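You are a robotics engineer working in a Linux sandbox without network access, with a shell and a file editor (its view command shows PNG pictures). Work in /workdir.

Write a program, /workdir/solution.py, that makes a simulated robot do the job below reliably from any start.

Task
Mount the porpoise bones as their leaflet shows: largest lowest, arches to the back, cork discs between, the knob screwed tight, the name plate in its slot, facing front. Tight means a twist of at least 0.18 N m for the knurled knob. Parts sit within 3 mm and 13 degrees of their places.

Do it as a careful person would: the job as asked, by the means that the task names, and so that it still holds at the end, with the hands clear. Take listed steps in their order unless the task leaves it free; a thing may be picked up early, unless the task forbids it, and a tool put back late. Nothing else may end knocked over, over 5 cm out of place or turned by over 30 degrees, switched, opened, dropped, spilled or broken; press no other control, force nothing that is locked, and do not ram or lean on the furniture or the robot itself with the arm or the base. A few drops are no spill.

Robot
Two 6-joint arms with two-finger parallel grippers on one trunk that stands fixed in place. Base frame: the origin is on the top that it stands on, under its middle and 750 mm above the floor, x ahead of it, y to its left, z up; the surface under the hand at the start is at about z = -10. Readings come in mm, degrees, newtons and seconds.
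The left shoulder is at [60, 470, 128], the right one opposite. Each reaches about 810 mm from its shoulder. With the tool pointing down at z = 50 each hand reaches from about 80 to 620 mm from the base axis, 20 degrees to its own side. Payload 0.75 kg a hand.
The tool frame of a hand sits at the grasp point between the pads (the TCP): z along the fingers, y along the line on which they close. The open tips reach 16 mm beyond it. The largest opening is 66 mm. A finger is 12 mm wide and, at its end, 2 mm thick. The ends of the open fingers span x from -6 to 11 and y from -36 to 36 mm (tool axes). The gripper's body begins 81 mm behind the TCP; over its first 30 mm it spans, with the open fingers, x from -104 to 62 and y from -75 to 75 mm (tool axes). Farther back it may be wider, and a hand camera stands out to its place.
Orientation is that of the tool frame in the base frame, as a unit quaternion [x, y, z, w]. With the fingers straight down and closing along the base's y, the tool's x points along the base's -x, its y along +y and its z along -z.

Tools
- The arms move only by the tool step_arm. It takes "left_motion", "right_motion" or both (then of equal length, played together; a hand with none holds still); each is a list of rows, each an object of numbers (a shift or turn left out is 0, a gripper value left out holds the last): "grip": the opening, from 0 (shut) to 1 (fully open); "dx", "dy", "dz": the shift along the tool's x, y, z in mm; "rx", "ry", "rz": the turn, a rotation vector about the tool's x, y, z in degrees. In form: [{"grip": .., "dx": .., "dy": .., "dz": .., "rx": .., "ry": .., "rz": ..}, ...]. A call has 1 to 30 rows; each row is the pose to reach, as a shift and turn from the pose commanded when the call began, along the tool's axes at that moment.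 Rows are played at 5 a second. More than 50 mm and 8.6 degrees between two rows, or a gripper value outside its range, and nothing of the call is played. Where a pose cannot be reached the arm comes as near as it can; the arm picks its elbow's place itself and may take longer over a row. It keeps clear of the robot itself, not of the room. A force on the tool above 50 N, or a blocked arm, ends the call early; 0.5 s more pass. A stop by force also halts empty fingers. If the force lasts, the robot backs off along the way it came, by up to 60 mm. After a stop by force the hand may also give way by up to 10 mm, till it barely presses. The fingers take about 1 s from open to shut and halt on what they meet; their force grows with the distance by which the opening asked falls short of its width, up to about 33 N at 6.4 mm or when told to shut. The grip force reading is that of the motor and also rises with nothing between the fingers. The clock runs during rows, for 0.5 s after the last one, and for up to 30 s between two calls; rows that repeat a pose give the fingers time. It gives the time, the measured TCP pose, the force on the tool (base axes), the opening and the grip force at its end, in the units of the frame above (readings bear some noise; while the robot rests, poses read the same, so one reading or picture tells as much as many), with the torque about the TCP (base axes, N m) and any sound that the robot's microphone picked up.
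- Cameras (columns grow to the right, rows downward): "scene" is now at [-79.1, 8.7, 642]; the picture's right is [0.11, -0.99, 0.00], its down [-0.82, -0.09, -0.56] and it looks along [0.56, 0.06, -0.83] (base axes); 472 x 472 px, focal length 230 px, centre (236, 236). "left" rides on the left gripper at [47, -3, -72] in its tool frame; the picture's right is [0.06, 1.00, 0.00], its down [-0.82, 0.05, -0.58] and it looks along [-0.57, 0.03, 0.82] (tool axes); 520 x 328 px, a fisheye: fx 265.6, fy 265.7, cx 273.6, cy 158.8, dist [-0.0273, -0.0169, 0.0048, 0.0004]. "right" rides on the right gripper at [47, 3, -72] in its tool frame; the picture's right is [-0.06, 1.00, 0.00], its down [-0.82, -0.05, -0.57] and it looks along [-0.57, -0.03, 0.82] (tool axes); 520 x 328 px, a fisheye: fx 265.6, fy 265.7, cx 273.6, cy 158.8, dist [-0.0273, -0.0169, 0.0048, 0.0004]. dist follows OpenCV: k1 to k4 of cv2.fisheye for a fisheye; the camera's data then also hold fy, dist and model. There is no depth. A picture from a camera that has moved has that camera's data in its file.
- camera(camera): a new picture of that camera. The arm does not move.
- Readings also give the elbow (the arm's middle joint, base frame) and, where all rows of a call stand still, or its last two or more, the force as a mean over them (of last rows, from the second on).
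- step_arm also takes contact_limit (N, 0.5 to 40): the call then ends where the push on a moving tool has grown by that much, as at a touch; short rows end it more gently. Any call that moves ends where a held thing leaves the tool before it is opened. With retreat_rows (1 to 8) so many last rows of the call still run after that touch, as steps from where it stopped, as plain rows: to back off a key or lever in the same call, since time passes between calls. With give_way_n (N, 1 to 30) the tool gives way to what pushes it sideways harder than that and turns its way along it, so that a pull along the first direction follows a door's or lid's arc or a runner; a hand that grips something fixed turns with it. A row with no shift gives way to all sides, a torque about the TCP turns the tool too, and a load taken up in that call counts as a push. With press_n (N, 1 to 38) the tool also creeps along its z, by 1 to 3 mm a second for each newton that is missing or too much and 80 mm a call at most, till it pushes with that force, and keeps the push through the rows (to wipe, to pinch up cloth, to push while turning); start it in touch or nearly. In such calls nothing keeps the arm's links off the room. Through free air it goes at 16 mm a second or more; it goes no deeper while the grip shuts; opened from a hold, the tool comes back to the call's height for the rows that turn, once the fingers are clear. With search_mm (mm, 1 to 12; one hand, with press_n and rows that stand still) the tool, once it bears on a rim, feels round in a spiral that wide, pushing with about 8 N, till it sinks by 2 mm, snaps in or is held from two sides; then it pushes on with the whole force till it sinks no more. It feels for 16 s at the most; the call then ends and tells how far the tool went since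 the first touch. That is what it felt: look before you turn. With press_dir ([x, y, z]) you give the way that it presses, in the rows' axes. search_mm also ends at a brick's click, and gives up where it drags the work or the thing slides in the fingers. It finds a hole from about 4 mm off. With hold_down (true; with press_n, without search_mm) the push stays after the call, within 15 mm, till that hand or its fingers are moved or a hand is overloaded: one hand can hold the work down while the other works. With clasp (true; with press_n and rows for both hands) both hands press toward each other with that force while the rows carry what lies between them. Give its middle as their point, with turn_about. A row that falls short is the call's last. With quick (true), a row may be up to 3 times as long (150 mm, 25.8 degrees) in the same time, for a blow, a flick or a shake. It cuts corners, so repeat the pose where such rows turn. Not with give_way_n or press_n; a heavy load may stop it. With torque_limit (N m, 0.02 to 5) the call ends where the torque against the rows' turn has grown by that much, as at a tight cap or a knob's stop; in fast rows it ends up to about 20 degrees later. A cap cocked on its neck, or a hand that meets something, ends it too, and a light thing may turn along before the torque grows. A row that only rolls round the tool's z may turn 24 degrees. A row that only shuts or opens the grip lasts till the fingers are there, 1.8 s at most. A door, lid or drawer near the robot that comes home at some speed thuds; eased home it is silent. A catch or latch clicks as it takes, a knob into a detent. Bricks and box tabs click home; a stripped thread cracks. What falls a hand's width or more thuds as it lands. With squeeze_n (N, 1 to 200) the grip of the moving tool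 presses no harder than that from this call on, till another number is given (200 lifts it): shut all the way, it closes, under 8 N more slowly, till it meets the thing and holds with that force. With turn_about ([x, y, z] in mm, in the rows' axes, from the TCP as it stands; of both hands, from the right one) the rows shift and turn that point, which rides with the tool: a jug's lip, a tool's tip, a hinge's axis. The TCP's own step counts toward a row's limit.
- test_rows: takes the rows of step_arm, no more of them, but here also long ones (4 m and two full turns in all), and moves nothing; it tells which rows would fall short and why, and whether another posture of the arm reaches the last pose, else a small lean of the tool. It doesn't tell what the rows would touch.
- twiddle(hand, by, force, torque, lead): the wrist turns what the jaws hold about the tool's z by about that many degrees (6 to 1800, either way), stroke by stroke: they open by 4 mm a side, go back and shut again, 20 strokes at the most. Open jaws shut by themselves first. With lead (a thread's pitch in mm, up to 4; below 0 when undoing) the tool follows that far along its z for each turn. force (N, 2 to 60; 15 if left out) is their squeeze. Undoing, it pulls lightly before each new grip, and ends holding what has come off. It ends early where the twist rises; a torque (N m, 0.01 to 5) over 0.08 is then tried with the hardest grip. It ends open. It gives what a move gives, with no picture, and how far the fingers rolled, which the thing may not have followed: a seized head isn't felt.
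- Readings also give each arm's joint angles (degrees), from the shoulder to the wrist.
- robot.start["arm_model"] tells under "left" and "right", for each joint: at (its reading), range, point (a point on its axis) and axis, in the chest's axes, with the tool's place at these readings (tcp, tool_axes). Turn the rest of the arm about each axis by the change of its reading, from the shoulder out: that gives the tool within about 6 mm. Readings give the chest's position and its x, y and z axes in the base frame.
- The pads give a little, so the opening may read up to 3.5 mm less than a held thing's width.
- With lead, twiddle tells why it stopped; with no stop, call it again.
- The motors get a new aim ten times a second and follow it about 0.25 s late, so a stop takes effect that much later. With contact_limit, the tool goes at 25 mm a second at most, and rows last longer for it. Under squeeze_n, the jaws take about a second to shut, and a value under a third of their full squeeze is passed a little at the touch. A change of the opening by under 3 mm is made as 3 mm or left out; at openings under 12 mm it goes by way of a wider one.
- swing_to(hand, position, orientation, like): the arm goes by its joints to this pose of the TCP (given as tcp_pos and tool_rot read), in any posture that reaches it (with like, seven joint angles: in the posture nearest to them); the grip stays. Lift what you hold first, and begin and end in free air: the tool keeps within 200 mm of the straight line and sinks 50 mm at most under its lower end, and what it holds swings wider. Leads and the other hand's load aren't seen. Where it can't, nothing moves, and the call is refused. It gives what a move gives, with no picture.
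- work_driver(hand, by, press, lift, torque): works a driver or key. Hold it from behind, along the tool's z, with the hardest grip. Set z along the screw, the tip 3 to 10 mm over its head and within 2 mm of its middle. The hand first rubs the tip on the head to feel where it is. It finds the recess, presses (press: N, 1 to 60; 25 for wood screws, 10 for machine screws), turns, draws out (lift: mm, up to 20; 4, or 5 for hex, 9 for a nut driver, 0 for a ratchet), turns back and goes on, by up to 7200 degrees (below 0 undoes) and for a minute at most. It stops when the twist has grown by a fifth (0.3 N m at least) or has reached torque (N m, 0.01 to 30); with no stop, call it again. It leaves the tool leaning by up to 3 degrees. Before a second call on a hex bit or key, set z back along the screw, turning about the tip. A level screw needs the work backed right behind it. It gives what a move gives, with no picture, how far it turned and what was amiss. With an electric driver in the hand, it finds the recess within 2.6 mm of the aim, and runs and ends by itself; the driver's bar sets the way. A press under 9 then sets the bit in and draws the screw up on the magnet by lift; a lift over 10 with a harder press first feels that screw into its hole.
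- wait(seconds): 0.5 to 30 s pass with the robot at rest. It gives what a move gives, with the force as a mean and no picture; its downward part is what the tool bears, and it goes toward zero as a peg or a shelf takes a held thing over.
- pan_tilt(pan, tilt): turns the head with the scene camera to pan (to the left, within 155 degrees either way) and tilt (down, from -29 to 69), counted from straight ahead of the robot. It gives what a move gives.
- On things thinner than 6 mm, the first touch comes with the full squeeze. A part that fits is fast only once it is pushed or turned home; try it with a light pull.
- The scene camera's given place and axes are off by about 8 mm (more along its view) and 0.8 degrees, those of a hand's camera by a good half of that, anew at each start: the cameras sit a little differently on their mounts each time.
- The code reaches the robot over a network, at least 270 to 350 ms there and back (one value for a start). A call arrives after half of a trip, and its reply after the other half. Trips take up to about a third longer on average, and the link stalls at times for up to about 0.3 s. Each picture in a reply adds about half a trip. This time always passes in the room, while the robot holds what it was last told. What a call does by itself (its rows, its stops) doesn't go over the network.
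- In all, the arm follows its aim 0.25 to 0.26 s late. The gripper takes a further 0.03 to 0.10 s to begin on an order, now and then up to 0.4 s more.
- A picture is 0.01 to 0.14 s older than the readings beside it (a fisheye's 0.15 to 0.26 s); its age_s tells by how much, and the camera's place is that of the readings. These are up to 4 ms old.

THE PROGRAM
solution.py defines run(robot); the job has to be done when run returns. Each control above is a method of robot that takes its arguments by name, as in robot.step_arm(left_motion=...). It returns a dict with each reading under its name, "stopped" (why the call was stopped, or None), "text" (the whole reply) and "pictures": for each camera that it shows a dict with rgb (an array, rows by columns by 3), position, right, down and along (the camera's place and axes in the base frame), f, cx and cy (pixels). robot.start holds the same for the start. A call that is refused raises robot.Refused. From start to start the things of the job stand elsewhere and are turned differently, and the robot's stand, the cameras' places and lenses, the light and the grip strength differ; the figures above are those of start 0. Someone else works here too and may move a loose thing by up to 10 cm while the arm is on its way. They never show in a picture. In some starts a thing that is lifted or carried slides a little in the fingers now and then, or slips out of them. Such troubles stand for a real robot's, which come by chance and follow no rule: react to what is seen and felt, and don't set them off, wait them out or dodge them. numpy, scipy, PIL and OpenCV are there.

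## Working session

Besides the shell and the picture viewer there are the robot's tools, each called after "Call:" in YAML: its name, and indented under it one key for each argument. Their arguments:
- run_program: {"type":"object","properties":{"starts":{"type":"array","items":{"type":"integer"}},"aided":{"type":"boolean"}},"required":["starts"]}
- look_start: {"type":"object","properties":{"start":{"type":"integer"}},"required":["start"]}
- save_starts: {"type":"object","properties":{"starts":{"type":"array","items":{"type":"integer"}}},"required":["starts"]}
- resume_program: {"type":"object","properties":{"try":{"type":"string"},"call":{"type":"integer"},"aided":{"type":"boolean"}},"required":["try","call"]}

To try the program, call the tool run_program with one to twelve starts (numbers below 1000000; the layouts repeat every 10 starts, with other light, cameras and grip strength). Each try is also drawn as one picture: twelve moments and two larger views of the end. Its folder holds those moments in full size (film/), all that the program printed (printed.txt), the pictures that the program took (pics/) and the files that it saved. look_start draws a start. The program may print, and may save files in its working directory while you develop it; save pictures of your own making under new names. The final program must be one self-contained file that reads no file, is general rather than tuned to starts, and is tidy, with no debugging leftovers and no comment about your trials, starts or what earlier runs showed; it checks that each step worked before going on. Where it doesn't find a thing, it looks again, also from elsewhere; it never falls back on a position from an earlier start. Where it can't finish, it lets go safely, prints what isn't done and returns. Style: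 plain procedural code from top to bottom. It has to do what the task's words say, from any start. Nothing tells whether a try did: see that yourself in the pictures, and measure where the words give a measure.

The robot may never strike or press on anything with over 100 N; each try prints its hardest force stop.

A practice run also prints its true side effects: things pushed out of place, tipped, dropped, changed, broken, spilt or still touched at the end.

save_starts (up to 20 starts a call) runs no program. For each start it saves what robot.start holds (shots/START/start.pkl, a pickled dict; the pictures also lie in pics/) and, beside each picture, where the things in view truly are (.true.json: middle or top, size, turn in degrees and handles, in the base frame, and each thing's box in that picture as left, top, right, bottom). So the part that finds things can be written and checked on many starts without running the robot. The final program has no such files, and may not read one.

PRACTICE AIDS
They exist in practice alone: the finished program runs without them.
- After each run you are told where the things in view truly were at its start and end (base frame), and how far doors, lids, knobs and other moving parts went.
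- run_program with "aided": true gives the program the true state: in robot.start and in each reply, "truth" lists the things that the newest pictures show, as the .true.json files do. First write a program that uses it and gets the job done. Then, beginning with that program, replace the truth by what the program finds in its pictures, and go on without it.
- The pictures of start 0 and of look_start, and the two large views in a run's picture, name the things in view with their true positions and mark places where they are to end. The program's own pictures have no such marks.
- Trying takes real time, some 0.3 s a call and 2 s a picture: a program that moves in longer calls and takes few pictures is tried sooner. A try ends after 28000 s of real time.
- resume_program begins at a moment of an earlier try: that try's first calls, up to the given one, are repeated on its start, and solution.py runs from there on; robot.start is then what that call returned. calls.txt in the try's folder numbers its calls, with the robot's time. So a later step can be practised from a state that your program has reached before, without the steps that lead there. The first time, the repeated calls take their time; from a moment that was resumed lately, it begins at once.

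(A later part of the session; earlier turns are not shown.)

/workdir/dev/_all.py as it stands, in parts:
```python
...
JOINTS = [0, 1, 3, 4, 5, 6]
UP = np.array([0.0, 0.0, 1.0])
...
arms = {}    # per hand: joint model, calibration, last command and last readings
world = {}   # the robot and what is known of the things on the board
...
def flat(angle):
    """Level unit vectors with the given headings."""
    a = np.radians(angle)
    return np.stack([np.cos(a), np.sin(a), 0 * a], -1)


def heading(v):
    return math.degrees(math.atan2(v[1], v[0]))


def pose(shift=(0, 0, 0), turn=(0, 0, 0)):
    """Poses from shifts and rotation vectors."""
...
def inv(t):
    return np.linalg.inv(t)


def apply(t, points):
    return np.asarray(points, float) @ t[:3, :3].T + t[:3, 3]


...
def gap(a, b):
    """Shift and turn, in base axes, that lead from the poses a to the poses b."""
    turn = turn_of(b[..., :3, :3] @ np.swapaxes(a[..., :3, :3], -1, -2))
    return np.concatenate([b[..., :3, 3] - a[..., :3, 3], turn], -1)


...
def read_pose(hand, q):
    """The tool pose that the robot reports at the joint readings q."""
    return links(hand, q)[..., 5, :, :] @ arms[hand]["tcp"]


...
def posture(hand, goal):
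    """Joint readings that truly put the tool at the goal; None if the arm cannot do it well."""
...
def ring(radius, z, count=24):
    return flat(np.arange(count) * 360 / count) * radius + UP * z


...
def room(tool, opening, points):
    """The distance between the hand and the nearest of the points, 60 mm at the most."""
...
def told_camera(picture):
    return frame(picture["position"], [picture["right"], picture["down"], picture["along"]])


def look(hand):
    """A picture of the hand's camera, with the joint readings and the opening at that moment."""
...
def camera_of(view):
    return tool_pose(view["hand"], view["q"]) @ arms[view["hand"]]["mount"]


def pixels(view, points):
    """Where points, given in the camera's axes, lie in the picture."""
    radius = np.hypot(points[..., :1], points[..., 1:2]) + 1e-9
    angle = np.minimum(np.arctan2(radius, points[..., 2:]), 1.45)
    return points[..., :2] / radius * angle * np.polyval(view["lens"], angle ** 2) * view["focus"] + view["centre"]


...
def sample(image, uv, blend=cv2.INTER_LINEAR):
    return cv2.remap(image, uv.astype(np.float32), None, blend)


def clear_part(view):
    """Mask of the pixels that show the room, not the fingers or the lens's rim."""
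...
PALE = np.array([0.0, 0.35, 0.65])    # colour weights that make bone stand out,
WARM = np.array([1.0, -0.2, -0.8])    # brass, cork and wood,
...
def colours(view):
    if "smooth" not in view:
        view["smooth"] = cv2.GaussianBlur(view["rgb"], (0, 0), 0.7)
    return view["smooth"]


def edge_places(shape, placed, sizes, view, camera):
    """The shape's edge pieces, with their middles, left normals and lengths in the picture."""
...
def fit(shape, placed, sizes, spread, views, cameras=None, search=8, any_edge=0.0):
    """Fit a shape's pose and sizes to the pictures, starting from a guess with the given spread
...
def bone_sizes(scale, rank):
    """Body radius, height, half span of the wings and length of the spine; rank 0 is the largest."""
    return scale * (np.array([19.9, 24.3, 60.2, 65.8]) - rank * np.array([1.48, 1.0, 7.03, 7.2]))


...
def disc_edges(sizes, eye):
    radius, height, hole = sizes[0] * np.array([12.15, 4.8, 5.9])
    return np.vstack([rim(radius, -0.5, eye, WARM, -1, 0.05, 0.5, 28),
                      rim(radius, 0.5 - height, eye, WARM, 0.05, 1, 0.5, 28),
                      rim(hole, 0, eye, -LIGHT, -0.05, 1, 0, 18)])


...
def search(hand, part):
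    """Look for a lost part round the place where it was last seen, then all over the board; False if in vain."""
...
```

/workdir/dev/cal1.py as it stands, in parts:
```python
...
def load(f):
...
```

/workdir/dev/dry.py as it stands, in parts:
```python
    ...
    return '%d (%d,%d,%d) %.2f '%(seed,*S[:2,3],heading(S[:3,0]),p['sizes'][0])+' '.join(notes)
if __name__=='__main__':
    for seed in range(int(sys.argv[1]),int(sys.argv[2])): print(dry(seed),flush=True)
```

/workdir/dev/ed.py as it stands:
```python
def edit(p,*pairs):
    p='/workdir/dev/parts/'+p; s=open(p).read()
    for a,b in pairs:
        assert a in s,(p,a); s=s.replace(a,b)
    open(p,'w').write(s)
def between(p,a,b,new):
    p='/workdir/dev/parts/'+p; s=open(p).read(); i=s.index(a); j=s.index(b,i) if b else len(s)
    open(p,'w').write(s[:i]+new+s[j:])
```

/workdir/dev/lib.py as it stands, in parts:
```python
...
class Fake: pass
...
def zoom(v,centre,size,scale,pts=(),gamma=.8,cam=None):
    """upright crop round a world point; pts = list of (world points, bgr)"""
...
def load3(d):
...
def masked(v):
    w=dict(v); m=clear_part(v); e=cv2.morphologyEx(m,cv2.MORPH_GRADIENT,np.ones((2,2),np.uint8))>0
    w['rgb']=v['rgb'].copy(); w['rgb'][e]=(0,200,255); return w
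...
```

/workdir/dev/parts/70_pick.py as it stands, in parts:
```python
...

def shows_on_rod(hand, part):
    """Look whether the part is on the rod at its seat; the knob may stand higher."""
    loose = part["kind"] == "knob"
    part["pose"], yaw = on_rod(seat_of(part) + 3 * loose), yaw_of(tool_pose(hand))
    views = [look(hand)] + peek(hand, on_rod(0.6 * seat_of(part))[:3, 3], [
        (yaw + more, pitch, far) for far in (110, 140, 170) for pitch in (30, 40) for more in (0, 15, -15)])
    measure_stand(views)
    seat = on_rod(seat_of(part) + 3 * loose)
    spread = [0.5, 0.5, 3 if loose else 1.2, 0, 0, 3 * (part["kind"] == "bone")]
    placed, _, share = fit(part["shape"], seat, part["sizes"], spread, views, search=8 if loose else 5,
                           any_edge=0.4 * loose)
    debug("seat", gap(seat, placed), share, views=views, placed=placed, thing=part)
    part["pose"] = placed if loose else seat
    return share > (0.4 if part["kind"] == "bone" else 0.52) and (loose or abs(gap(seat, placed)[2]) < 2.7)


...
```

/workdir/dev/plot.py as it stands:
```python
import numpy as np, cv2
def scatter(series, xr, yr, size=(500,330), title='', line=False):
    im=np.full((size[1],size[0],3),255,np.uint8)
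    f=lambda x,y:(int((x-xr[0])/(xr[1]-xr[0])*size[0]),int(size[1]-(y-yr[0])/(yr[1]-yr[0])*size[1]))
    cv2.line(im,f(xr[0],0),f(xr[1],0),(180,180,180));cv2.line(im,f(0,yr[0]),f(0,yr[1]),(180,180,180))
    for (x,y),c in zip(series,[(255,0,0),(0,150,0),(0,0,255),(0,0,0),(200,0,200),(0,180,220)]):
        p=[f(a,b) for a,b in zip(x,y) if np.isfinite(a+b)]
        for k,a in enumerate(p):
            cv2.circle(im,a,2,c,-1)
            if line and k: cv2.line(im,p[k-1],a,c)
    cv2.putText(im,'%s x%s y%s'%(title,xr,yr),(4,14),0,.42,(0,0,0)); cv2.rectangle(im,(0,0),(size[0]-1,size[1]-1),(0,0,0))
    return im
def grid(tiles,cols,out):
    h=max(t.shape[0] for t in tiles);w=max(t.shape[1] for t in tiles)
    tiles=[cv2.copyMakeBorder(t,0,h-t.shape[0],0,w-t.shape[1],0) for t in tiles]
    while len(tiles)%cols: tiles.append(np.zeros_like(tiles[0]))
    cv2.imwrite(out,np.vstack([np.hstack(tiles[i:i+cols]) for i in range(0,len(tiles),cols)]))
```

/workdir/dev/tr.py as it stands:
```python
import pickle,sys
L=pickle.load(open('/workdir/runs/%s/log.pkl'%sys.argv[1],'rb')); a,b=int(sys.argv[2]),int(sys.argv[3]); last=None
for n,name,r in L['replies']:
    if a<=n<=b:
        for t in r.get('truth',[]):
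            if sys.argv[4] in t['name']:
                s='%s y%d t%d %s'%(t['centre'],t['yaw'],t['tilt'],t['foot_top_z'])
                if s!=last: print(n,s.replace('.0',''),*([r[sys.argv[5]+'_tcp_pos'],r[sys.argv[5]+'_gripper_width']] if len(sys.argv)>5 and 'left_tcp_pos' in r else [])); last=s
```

View /workdir/v/m1.png

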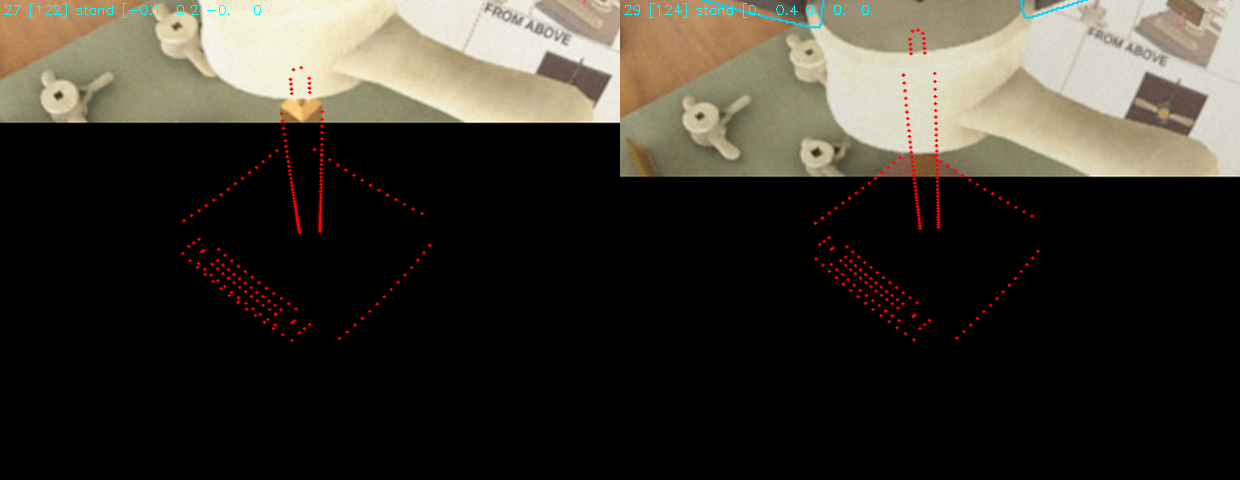

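```bash
cd /workdir && cat dev/parts/50_see.py; python - <<'E'
import pickle
L=pickle.load(open('runs/030_start76/log.pkl','rb'))
for k,n,r in L['replies']:
    if k in (523,552): print(k,[l for l in r['text'].split('\n') if 'reach' in l])
E
```

```text
# ---------------------------------------------------------------- pictures

# Corners of a finger's tip and of its root in the tool frame, with the hand shut.
FINGER_PIECES = np.array([
    [[8.7, 0, 16.4], [8.7, 2, 16.4], [-2.2, 0, 16.4], [-20, 3, -45], [-24, 4, -81], [25.5, 20, -45]],
    [[25.5, 32, -45], [25.5, 2, -45], [25.5, 2, -70], [25.5, 36, -70], [-24, 4, -81], [-20, 36, -45]]])


def told_camera(picture):
    return frame(picture["position"], [picture["right"], picture["down"], picture["along"]])


def look(hand):
    """A picture of the hand's camera, with the joint readings and the opening at that moment."""
    arm = arms[hand]
    picture = world["robot"].camera(camera=hand)["pictures"][hand]
    q = solve(hand, told_camera(picture) @ inv(arm["told mount"]), arm["q"])
    return {"hand": hand, "q": q, "width": arm["width"], "rgb": np.ascontiguousarray(picture["rgb"]),
            "focus": np.array([picture["f"], picture["fy"]]), "centre": np.array([picture["cx"], picture["cy"]]),
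            "lens": np.append(picture["dist"][::-1], 1)}


def camera_of(view):
    return tool_pose(view["hand"], view["q"]) @ arms[view["hand"]]["mount"]


def pixels(view, points):
    """Where points, given in the camera's axes, lie in the picture."""
    radius = np.hypot(points[..., :1], points[..., 1:2]) + 1e-9
    angle = np.minimum(np.arctan2(radius, points[..., 2:]), 1.45)
    return points[..., :2] / radius * angle * np.polyval(view["lens"], angle ** 2) * view["focus"] + view["centre"]


def rays(view, uv):
    """Directions of pixels in the camera's axes."""
    xy = (uv - view["centre"]) / view["focus"]
    angle = radius = np.linalg.norm(xy, axis=-1, keepdims=True) + 1e-9
    for _ in range(8):
        angle = radius / np.polyval(view["lens"], angle ** 2)
    return np.concatenate([xy / radius * np.sin(angle), np.cos(angle)], -1)


def sample(image, uv, blend=cv2.INTER_LINEAR):
    return cv2.remap(image, uv.astype(np.float32), None, blend)


def clear_part(view):
    """Mask of the pixels that show the room, not the fingers or the lens's rim."""
    if "clear" not in view:
        mask = np.zeros(view["rgb"].shape[:2], np.uint8)
        cv2.circle(mask, tuple(int(v) for v in view["centre"]), 268, 1, -1)
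        share = np.linspace(0, 1, 8)[:, None, None, None]
        for corners in FINGER_PIECES + [0, view["width"] / 2, 0]:
            points = (corners * share + corners[:, None] * (1 - share)).reshape(-1, 3)
            for side in (1, -1):
                uv = pixels(view, apply(inv(arms[view["hand"]]["mount"]), points * [1, side, 1]))
                cv2.fillConvexPoly(mask, cv2.convexHull(uv.round().astype(np.int32)), 0)
        view["clear"] = mask
    return view["clear"]

523 ["right hand out of reach, approached as far as the arm can: row 18 (row 18: the arm would meet the robot's body; short by 11.0 mm and 0.0 degrees)"]
552 ["right hand out of reach, approached as far as the arm can: row 16 (row 16: the arm would meet the robot's body; short by 8.0 mm and 0.0 degrees)"]
```

```bash
cd /workdir && python - <<'E'
import os,re
d='runs/029_start70'
calls=[l.split() for l in open(d+'/calls.txt') if 'camera' in l]
pics=sorted([p for p in os.listdir(d+'/pics') if p.endswith('png') and not p.startswith('000')],key=lambda p:int(p.split('_')[0]))
print(len(calls),len(pics))
print(' '.join('%s:%s'%(c[0],p[:-4].replace('_left','l').replace('_right','r')) for c,p in zip(calls,pics) if 225<int(c[0])<375))
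E
```

```text
229 229
227:263r 229:266r 231:268r 233:270r 235:272r 237:274r 239:276r 242:280r 244:282r 247:285r 251:289r 253:291r 255:294r 272:311r 274:314r 277:317r 279:319r 283:323r 287:327r 289:329r 291:332r 307:348r 309:350r 326:368r 328:370r 333:376r 335:378r 336:379r 338:381r 353:397r 355:399r 358:402r 360:404r 362:406r 364:408r 366:410r 368:413r 370:415r 374:419l
```

```bash
cd /workdir && cat > dev/t42.py <<'E'
from lib import *
def pic(d,name,width=38):
    j=json.load(open('%s/pics/%s.json'%(d,name))); hand=name.split('_')[1]
    j['rgb']=cv2.imread('%s/pics/%s.png'%(d,name))[...,::-1]
    r=Fake(); r.camera=lambda camera:{'pictures':{camera:j}}; world['robot']=r
    t=told_camera(j)@inv(arms[hand]['told mount']); arms[hand]['q']=posture(hand,t); arms[hand]['width']=width
    return look(hand)
if __name__=='__main__':
    L=load3('runs/030_start70'); e=[e for e in L['events'] if e['line']==63][0]; T=[]
    S,sz=e['stand']; rel=inv(S)@e['placed']
    for names in (('348','350'),('368','370'),('379','381')):
        V=[pic('runs/029_start70',n+'_right') for n in names]
        S,_,s=fit(stand_edges,S,sz,[3,3,0,0,0,3],V,search=14); print('stand',s)
        for ae in (0,.4):
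            P,_,s=fit(disc_edges,S@rel,e['sizes'],[.5,.5,1.2],V,search=5,any_edge=ae); print(ae,gap(S@rel,P),s)
        for v in V:
            ed,m,l,ln=edge_places(disc_edges,P,e['sizes'],v,camera_of(v)); T.append(zoom(masked(v),P[:3,3],(400,300),3,[(m[ed[:,9]>0],(255,0,0))]))
    cv2.imwrite('v/m1.png',np.vstack([np.hstack(T[::2]),np.hstack(T[1::2])]))
E
python dev/t42.py; sed -n 66,76p dev/parts/57_shapes.py
```

```text
stand 0.7643787160675252
0 [ 0.38 -0.23  0.08  0.    0.    0.  ] 0.4726964609379451
0.4 [ 0.45 -0.23  0.24  0.    0.    0.  ] 0.858195012537912
stand 0.6933447786755482
0 [ 0.26 -0.05  0.01  0.    0.    0.  ] 0.46906628163177827
0.4 [ 0.29 -0.02  0.12  0.    0.    0.  ] 0.9039689207637084
stand 0.7544082946148973
0 [ 0.19 -0.05 -0.21  0.    0.    0.  ] 0.465106526450902
0.4 [ 0.26 -0.07 -0.08  0.    0.    0.  ] 0.9153813942714086

def disc_edges(sizes, eye):
    radius, height, hole = sizes[0] * np.array([12.15, 4.8, 5.9])
    return np.vstack([rim(radius, -0.5, eye, WARM, -1, 0.05, 0.5, 28),
                      rim(radius, 0.5 - height, eye, WARM, 0.05, 1, 0.5, 28),
                      rim(hole, 0, eye, -LIGHT, -0.05, 1, 0, 18)])


def knob_edges(sizes, eye):
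    radius, height, body, neck = sizes[0] * np.array([12.13, 20, 13.7, 7.5])
    steep = unit(eye + UP * body / 2)[2]
```

View /workdir/v/m1.png

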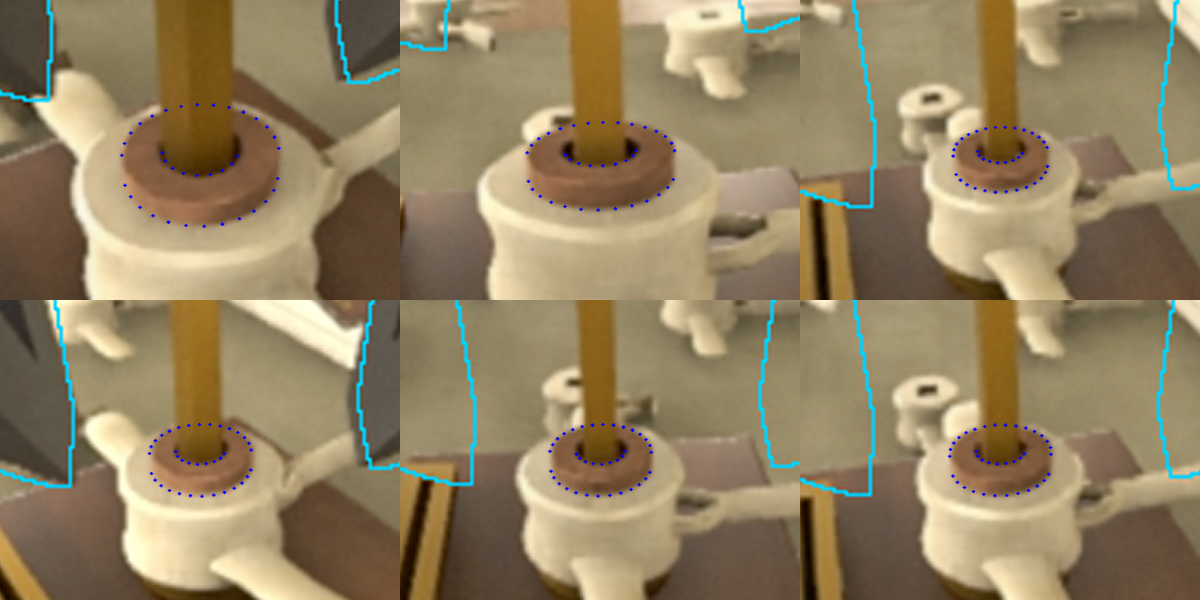

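```bash
cd /workdir && cat > dev/t43.py <<'E'
from lib import *
import lib
def mk(c):
    def f(sizes,eye):
        e=disc_edges(sizes,eye); e[:56,6:9]=c; return e
    return f
C={'warm':(mk(WARM),0),'-pale':(mk(-PALE),0),'mix':(mk((WARM-PALE)/2),0),'mix2':(mk(WARM*.7-PALE*.3),0),'any':(mk(WARM),.4)}
R={k:([],[]) for k in C}; B={0:([],[]),.4:([],[])}
for d in sorted(glob.glob('runs/02[458]_start*')+glob.glob('runs/030*')):
    if not os.path.exists(d+'/log.pkl'): continue
    L=load3(d); E=[e for e in L['events'] if '] seat' in L['lines'][e['line']] and e['shape']!='knob_edges']
    for a,e in zip([None]+E,E):
        rel=inv(e['stand'][0])@pose(-gap(e['stand'][0],e['placed'])[:3]*[1,1,0])@e['placed']
        rel=pose(UP*(e['stand'][1][1]+(4.8*e['sizes'][0] if e['shape']=='disc_edges' else bone_sizes(*e['sizes'])[1])))
        for k,x in enumerate((e,a)):
            if x is None or (k and a['shape']==e['shape']): continue
            P=x['stand'][0]@rel
            if e['shape']=='disc_edges':
                for n,(f,ae) in C.items():
                    Q,_,s=fit(f,P,e['sizes'],[.5,.5,1.2],x['views'],search=5,any_edge=ae); R[n][k].append((s*(abs(gap(P,Q)[2])<2.7),d[6:8]+d[-2:]+':%d'%(x['line']+1)))
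            else:
                for ae in B:
                    Q,_,s=fit(bone_edges,P,e['sizes'],[.5,.5,1.2,0,0,3],x['views'],search=5,any_edge=ae); B[ae][k].append((s*(abs(gap(P,Q)[2])<2.7),d[6:8]+d[-2:]+':%d'%(x['line']+1)))
for n,(p,q) in list(R.items())+list(B.items()):
    p.sort(); q.sort(); print(n,len(p),'pos',' '.join('%.2f'%x[0] for x in p[:9]),'med %.2f'%p[len(p)//2][0],'| neg',' '.join('%.2f'%x[0] for x in q[-5:]),[x[1] for x in p[:5]])
E
python dev/t43.py & python - <<'E'
import glob,re,collections,numpy as np
R=collections.defaultdict(list)
for d in sorted(glob.glob('runs/025_start*')+glob.glob('runs/030*')):
    for i,l in enumerate(open(d+'/log.txt')):
        m=re.match(r'\[\d+\] (measure|held|find) (bone|cork|knob|name)(?: disc| plate)?(?: \d)?? ?(\d)? ?(\[|0\.|1\.)',l)
        if m:
            w=l.split(); s=max(float(w[-1]),float(w[-2])) if m[1]=='held' else float(w[-1]) if m[1]=='measure' else float(re.search(r' ([01]\.\d\d)',l)[1])
            R[m[1],m[2],m[3] if m[1]=='measure' else ''].append(s)
for k,v in sorted(R.items(),key=str): print(k,len(v),np.sort(v)[:6],np.median(v))
E
wait
```

```text
('find', 'bone', '') 93 [0.85 0.86 0.86 0.87 0.87 0.87] 0.93
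('find', 'cork', '') 70 [0.69 0.7  0.7  0.7  0.71 0.71] 0.795
('find', 'knob', '') 24 [0.85 0.89 0.9  0.9  0.9  0.91] 0.93
('find', 'name', '') 16 [0.66 0.67 0.75 0.8  0.82 0.84] 0.85
('held', 'bone', '') 276 [0.68 0.68 0.69 0.71 0.71 0.73] 0.88
('held', 'cork', '') 210 [0.73 0.74 0.75 0.77 0.77 0.77] 0.9
('held', 'knob', '') 53 [0.69 0.71 0.8  0.81 0.85 0.9 ] 1.0
('held', 'name', '') 31 [0.57 0.57 0.57 0.61 0.65 0.67] 0.86
('measure', 'bone', '1') 97 [0.73 0.75 0.77 0.77 0.79 0.79] 0.9
('measure', 'bone', '2') 96 [0.   0.05 0.79 0.82 0.82 0.83] 0.91
('measure', 'bone', '3') 109 [0.81 0.81 0.81 0.81 0.82 0.82] 0.9
('measure', 'cork', '1') 72 [0.74 0.75 0.75 0.81 0.81 0.81] 0.89
('measure', 'cork', '2') 70 [0.73 0.75 0.75 0.75 0.75 0.75] 0.8
('measure', 'cork', '3') 68 [0.73 0.73 0.73 0.75 0.75 0.75] 0.795
('measure', 'knob', '1') 220 [0.69 0.69 0.73 0.74 0.74 0.75] 0.895
('measure', 'knob', '2') 15 [0.   0.96 0.96 0.96 0.97 0.98] 0.98
('measure', 'knob', '3') 16 [0.92 0.96 0.96 0.96 0.96 0.97] 0.975
('measure', 'name', '1') 31 [0.67 0.67 0.69 0.72 0.72 0.72] 0.82
('measure', 'name', '2') 30 [0.67 0.69 0.7  0.71 0.72 0.73] 0.815
('measure', 'name', '3') 18 [0.8  0.81 0.81 0.82 0.82 0.83] 0.84
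warm 92 pos 0.19 0.58 0.59 0.59 0.62 0.64 0.66 0.66 0.67 med 0.77 | neg 0.39 0.40 0.42 0.43 0.45 ['2551:246', '3070:110', '2553:199', '3076:245', '2553:239']
-pale 92 pos 0.45 0.46 0.46 0.47 0.49 0.49 0.51 0.51 0.52 med 0.79 | neg 0.49 0.50 0.53 0.53 0.56 ['2559:236', '2558:234', '2551:246', '2556:204', '2868:381']
mix 92 pos 0.33 0.53 0.53 0.57 0.58 0.59 0.61 0.61 0.62 med 0.84 | neg 0.47 0.47 0.48 0.49 0.50 ['2551:246', '3076:204', '2552:226', '2558:234', '2866:349']
mix2 92 pos 0.30 0.61 0.63 0.64 0.67 0.67 0.68 0.68 0.69 med 0.84 | neg 0.44 0.45 0.45 0.46 0.48 ['2551:246', '2550:203', '2558:234', '2552:226', '2865:333']
any 92 pos 0.47 0.60 0.64 0.66 0.68 0.68 0.69 0.69 0.71 med 0.84 | neg 0.52 0.52 0.53 0.55 0.58 ['2551:246', '2558:234', '2552:226', '2866:424', '2868:381']
0 113 pos 0.00 0.08 0.08 0.09 0.17 0.50 0.51 0.52 0.53 med 0.66 | neg 0.21 0.22 0.23 0.23 0.23 ['2868:433', '2868:299', '2868:309', '2868:407', '2868:397']
0.4 113 pos 0.00 0.20 0.23 0.24 0.30 0.59 0.61 0.61 0.63 med 0.75 | neg 0.40 0.40 0.40 0.41 0.44 ['2868:433', '2868:309', '2868:299', '2868:407', '2868:397']
```

```bash
cd /workdir && cat > dev/t44.py <<'E'
from lib import *
from t42 import pic
def cork(P,s,v):
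    cam=camera_of(v); near=flat(heading(apply(inv(P),cam[:3,3]))+np.arange(-80,81,10))
    pts=s*np.stack([9*near,12*near-2.4*UP,12*near-6.3*UP,11*near-10*UP])
    uv=pixels(v,apply(inv(cam)@P,pts)); ok=sample(clear_part(v),uv,cv2.INTER_NEAREST)>0; c=sample(v['rgb'],uv).astype(float)
    if ok[:2].mean()<.3: return np.nan,np.nan
    r=(c[...,0]+5)/(c[...,1]+5)
    return np.percentile(r[:2][ok[:2]],25),np.percentile((c@PALE)[:2][ok[:2]],75)
if __name__=='__main__':
  T=[]
  for d in sorted(glob.glob('runs/02[458]_start*')+glob.glob('runs/030*')):
    if not os.path.exists(d+'/log.pkl'): continue
    L=load3(d); E=[e for e in L['events'] if '] seat' in L['lines'][e['line']] and e['shape']!='knob_edges']; R=[[],[]]
    for a,e in zip([None]+E,E):
        if e['shape']!='disc_edges': continue
        rel=pose(UP*(e['stand'][1][1]+4.8*e['sizes'][0]))
        for k,x in enumerate((e,a)):
            if x is None or (k and a['shape']==e['shape']): continue
            P=x['stand'][0]@rel; R[k]+=[cork(P,e['sizes'][0],v) for v in x['views']]
            if d[6:8]+d[-2:]+':%d'%(x['line']+1) in ('2551:246','3070:110','2553:199','3076:245'):
                for v in x['views']:
                    ed,m,l,ln=edge_places(disc_edges,x['placed'],e['sizes'],v,camera_of(v)); T.append(zoom(masked(v),P[:3,3],(300,240),2.5,[(m[ed[:,9]>0],(255,0,0))]))
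    if R[0]: print(d[6:8]+d[-2:],'pos',np.nanmin(R[0],0)[:1],np.nanmax(R[0],0),'neg',np.nanmin(R[1],0),np.nanmax(R[1],0)[:1],np.isnan(R[0]).sum()//2)
  cv2.imwrite('v/m1.png',np.vstack([np.hstack(T[::2]),np.hstack(T[1::2])]))
E
python dev/t44.py; grep -n "find name" runs/025*/log.txt runs/030*/log.txt | awk '$5<0.8' | cut -c1-120
```

```text
2550 pos [1.29] [  1.57 100.24] neg [  1.01 131.93] [1.16] 0
2551 pos [0.99] [  1.27 131.32] neg [  0.98 102.29] [1.03] 0
2552 pos [1.33] [  1.49 133.11] neg [  1.03 141.65] [1.21] 0
2553 pos [1.51] [ 1.56 88.92] neg [  1.13 109.19] [1.23] 0
2554 pos [1.24] [  1.27 103.9 ] neg [  1.   116.16] [1.03] 0
2555 pos [1.34] [ 1.55 96.51] neg [  1.03 116.39] [1.11] 0
2556 pos [1.23] [  1.27 112.36] neg [  1.02 115.38] [1.06] 0
2557 pos [1.34] [  1.64 111.19] neg [  1.02 130.28] [1.2] 0
2558 pos [1.31] [  1.36 120.72] neg [  1.04 128.48] [1.05] 0
2559 pos [1.35] [  1.43 109.06] neg [  1.06 141.25] [1.09] 0
2860 pos [1.44] [ 1.47 78.89] neg [  1.1  118.26] [1.11] 1
2861 pos [1.32] [  1.33 109.62] neg [  1.08 134.9 ] [1.09] 0
2862 pos [1.37] [ 1.38 73.47] neg [  1.05 137.4 ] [1.05] 0
2865 pos [1.26] [ 1.42 84.12] neg [  0.98 120.3 ] [1.07] 1
2866 pos [1.28] [  1.32 119.66] neg [  0.99 127.77] [1.01] 0
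2868 pos [1.37] [  1.51 102.69] neg [  1.08 134.62] [1.12] 0
3070 pos [1.46] [  1.49 104.81] neg [  1.11 143.98] [1.13] 1
3074 pos [1.36] [  1.4  126.65] neg [  1.09 145.86] [1.1] 0
3076 pos [1.28] [  1.34 108.26] neg [  1.04 113.52] [1.06] 0
3079 pos [1.36] [  1.42 110.14] neg [  1.08 125.95] [1.12] 0
runs/025_start55/log.txt:15:[87] find name plate 0.75 [ 94.8 138.5  24.6] 6.89 [-0. -0.  1.] 0.00
runs/030_start70/log.txt:407:[815] find name plate 0.66
runs/030_start70/log.txt:408:[898] find name plate 0.67 [178.3 192.4  23.3] 1.27 [-0. -0.  1.] 11.46
```

View /workdir/v/m1.png

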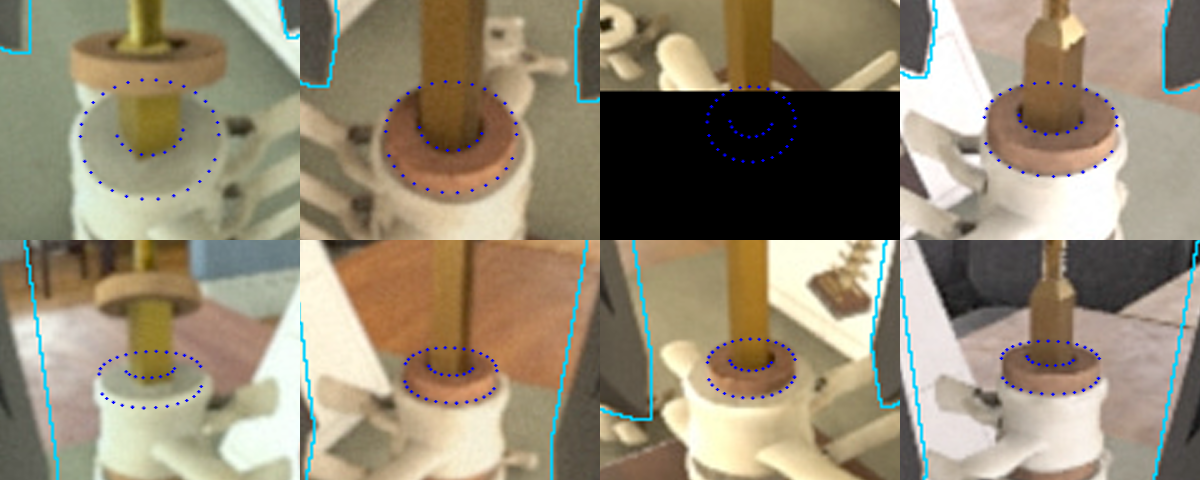

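```bash
cd /workdir && python - <<'E'
import sys; sys.path.insert(0,'dev')
from ed import *
edit('70_pick.py',('''def shows_on_rod(hand, part):''','''def redness(disc, view):
    """How much redder the disc's near half shows than the bone under it; infinite if that is not in view."""
    t = inv(camera_of(view)) @ disc["pose"]
    near = flat(heading(inv(t)[:3, 3]) + np.arange(-70, 71, 10))
    points = [radius * near - depth * UP for radius, depth in ((9, 0), (12, 2.4), (12, 8), (12, 11))]
    uv = pixels(view, apply(t, disc["sizes"][0] * np.reshape(points, (2, -1, 3))))
    clear, rgb = sample(clear_part(view), uv, cv2.INTER_NEAREST) > 0, sample(colours(view), uv) + 5.0
    if clear.mean(1).min() < 0.4:
        return np.inf
    cork, bone = rgb[..., 0] / rgb[..., 1]
    return np.percentile(cork[clear[0]], 25) / np.percentile(bone[clear[1]], 25)


def shows_on_rod(hand, part):'''))
E
cat > dev/t44.py <<'E'
from lib import *
from t42 import pic
R=[[],[]]
for d in sorted(glob.glob('runs/02[458]_start*')+glob.glob('runs/030*')):
    if not os.path.exists(d+'/log.pkl'): continue
    L=load3(d); E=[e for e in L['events'] if '] seat' in L['lines'][e['line']] and e['shape']!='knob_edges']
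    for a,e in zip([None]+E,E):
        if e['shape']!='disc_edges': continue
        rel=pose(UP*(e['stand'][1][1]+4.8*e['sizes'][0]))
        for k,x in enumerate((e,a)):
            if x is None or (k and a['shape']==e['shape']): continue
            R[k].append(min(redness(dict(pose=x['stand'][0]@rel,sizes=e['sizes']),v) for v in x['views']))
print(np.sort(R[0])[:8],np.median(R[0]),np.sort(R[1])[-8:])
L=load3('runs/030_start70'); e=[e for e in L['events'] if e['line']==63][0]; S,sz=e['stand']; rel=inv(S)@e['placed']
for names in (('348','350'),('368','370'),('379','381')):
    V=[pic('runs/029_start70',n+'_right') for n in names]
    S,_,s=fit(stand_edges,S,sz,[3,3,0,0,0,3],V,search=14); print([round(redness(dict(pose=S@rel,sizes=e['sizes']),v),2) for v in V])
E
python dev/t44.py; grep -n "^\[\(78[0-9]\|79[0-9]\|8[0-9][0-9]\|9[01][0-9]\)\]" runs/030_start70/log.txt | cut -c1-130; python dev/tr.py 030_start70 785 800 plate | cut -c1-200 | tail -5
```

```text
[1.04 1.17 1.18 1.18 1.18 1.19 1.2  1.2 ] 1.2811484380216913 [1.08 1.08 1.09 1.09 1.09 1.1  1.12 1.13]
[np.float64(1.32), np.float64(1.31)]
[np.float64(1.33), np.float64(1.32)]
[np.float64(1.34), np.float64(1.34)]
399:[781] measure name plate 3 [-0.  -0.2  0.1  0.  -0.   0. ] 0.91
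400:[781] measure name plate 1 [-0.  -0.2 -0.   0.   0.   0. ] 0.86
401:[786] before closing [ 0.1  0.8  0.7 -0.2  0.1  0.3]
402:[789] held name plate [-0.   0.3  0.   0.1 -0.   0.2] 0.71 0.81
403:[790] stop right stopped in row 4 (right hand): the held thing left the tool; the commanded pose is now the measured one [-0.0
404:[792] TROUBLE stopped in row 4 (right hand): the held thing left the tool
405:[792] checkpoint trouble
406:[800] stand [ 0.  0. -0.  0. -0.  0.] 0.75
407:[815] find name plate 0.66
408:[898] find name plate 0.67 [178.3 192.4  23.3] 1.27 [-0. -0.  1.] 11.46
409:[905] measure name plate 3 [ 2.5  3.4  4.4  0.6 -7.9  1.1] 0.83
410:[905] measure name plate 3 [-0.   0.1  0.   0.  -0.4  0. ] 0.81
411:[905] checkpoint name plate
412:[910] stand [-0. -0. -0.  0. -0.  0.] 0.73
413:[913] measure name plate 1 [ 2.4 -1.2 -2.  -0.   0.1  0.6] 0.72
414:[913] read [118.3   7.3   0.    0. ]
415:[913] plan name plate 2.81 right []
416:[913] take name plate right -266.94 36.28
417:[919] measure name plate 2 [-3.9 -0.9  3.   0.4  2.  -0.6] 0.81
785 [184, 204, 9] y-88 t0 [-4, 23]
787 [183, 204, 10] y-88 t0 [-4, 23]
788 [184, 204, 43] y-88 t0 [30, 57]
789 [184, 204, 43] y-88 t1 [30, 57]
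790 [184, 191, 14] y-88 t9 [-4, 33]
```

```bash
cd /workdir && cat > dev/t44.py <<'E'
from lib import *
R=[[],[]]
for d in sorted(glob.glob('runs/02[458]_start*')+glob.glob('runs/03*')):
    if not os.path.exists(d+'/log.pkl'): continue
    L=load3(d); E=[e for e in L['events'] if '] seat' in L['lines'][e['line']] and e['shape']!='knob_edges']
    for a,e in zip([None]+E,E):
        if e['shape']!='disc_edges': continue
        rel=pose(UP*(e['stand'][1][1]+4.8*e['sizes'][0]))
        for k,x in enumerate((e,a)):
            if x is None or (k and a['shape']==e['shape']): continue
            P=x['stand'][0]@rel; r=[redness(dict(pose=P,sizes=e['sizes']),v) for v in x['views']]
            Q,_,s=fit(disc_edges,P,e['sizes'],[.5,.5,1.2],x['views'],search=5,any_edge=.4)
            R[k].append((min(r),s,gap(P,Q)[2]))
P,N=map(np.array,R)
for w in (0,.2,.33,.5,1): print(w,np.sort(P[:,0]+w*P[:,1])[:6],np.sort(N[:,0]+w*N[:,1])[-5:])
print(np.sort(P[:,2])[[0,1,2,3,-3,-2,-1]])
E
python dev/t44.py; cat > dev/t45.py <<'E'
from lib import *
L=load3('runs/030_start76')
for k,n,r in L['replies']:
    if k in (519,521,523,552):
        q=np.array(r['right_joint angles'])[JOINTS]; t=read_pose('right',q); c=arms['right']['point'][0]*[1,1,0]
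        print(k,[round(room(t,66,ring(65,z,40)+c)) for z in range(100,260,20)],apply(t,[0,0,-200])-c)
E
python dev/t45.py
```

```text
0 [1.04 1.17 1.18 1.18 1.18 1.19] [1.09 1.09 1.1  1.12 1.13]
0.2 [1.13 1.34 1.34 1.35 1.35 1.36] [1.19 1.19 1.2  1.2  1.22]
0.33 [1.19 1.43 1.45 1.46 1.46 1.47] [1.25 1.25 1.25 1.27 1.28]
0.5 [1.27 1.55 1.57 1.59 1.6  1.6 ] [1.33 1.33 1.34 1.36 1.36]
1 [1.5  1.87 1.91 1.95 1.95 1.95] [1.6  1.6  1.6  1.6  1.62]
[-2.38 -2.23 -2.22 -2.21  0.7   0.72  0.8 ]
519 [32, 21, 19, 19, 18, 17, 22, 35] [ 15.24 157.6  246.99]
521 [34, 26, 22, 19, 30, 38, 34, 30] [ 93.41  83.75 270.87]
523 [32, 24, 18, 18, 18, 17, 19, 29] [159.05  -3.71 256.1 ]
552 [32, 23, 19, 18, 18, 18, 20, 31] [159.66  -3.17 254.55]
```

```bash
cd /workdir && for d in runs/025_start5? runs/028_start6[568] runs/030*; do echo -n "${d: -2} "; grep "\] seat" $d/log.txt | sed 's/.*seat \[//' | awk '{printf "%s ", $3} END {print ""}'; done
```

```text
50 0.4 -0.2 -0.4 -0.5 -0. -0.5 -0.1 -0.9 -0.7 -0.6 -0.4 
51 0.4 -0. 0.2 -0.2 0.2 0.2 0. -0.2 0.1 -2. -0.5 0.3 
52 0.1 -0.7 0.1 -0.7 -0.2 0. 0.3 -0.3 -0.8 -0.7 -0.5 
53 -0.5 -1.3 -0.5 -1. -1. -1.1 -1. -1.4 -0.1 -2. -0.5 
54 0.1 -0.9 -0.8 -0.9 -0.1 -0.6 -0.3 -1.3 -0.1 -0. 0.3 
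55 0.6 -0.2 -0.1 -0.2 -0. -0.5 0.4 -0.5 -0.4 -0.9 0. 
56 -0.1 0.7 0.4 0.7 -1. -1.4 -1.4 -1.5 -0.8 1. -0.9 
57 -0. -0.3 0.1 -0.4 0. -0.5 -0.7 0.2 0.1 -0.6 0.7 
58 -0.1 0.5 -0.2 0.3 -0.2 -0.6 -0.4 -0.5 -0.2 -0.6 -0.1 
59 0.2 -1. -0.6 -0.9 -0.1 -0.4 0. -0.1 0.4 0.5 0. 
65 0.2 -0.2 -0. -0.1 -0.4 -0.1 0.1 -0.4 -0.1 
66 -0.2 0.6 -0.9 -1. -0.7 -0.9 -1. -0.9 -0.6 -1.2 -0.3 
68 0. 0.6 -0.2 -0.3 -0.4 -1. -0.3 0.8 -0.3 -0.7 -1.7 -0.8 -2.9 -1. -0.6 0.1 
70 0. -0.6 -0.3 0.2 -0.3 -0.8 -0.2 -0.9 -0.8 -0.7 -0.3 
74 0.6 -0.3 -0.8 -0.8 -0.2 0.1 -0.3 -0.9 -0. -0.1 0.4 
76 -0.3 0. -0.1 -1. -0.8 -1.2 -1.2 -1.3 -1. 0.9 -1.2 
79 0.2 -0.9 -0.4 -0.6 0.2 -0.4 -0. -0.1 0.7 -0.1 0.3 
```

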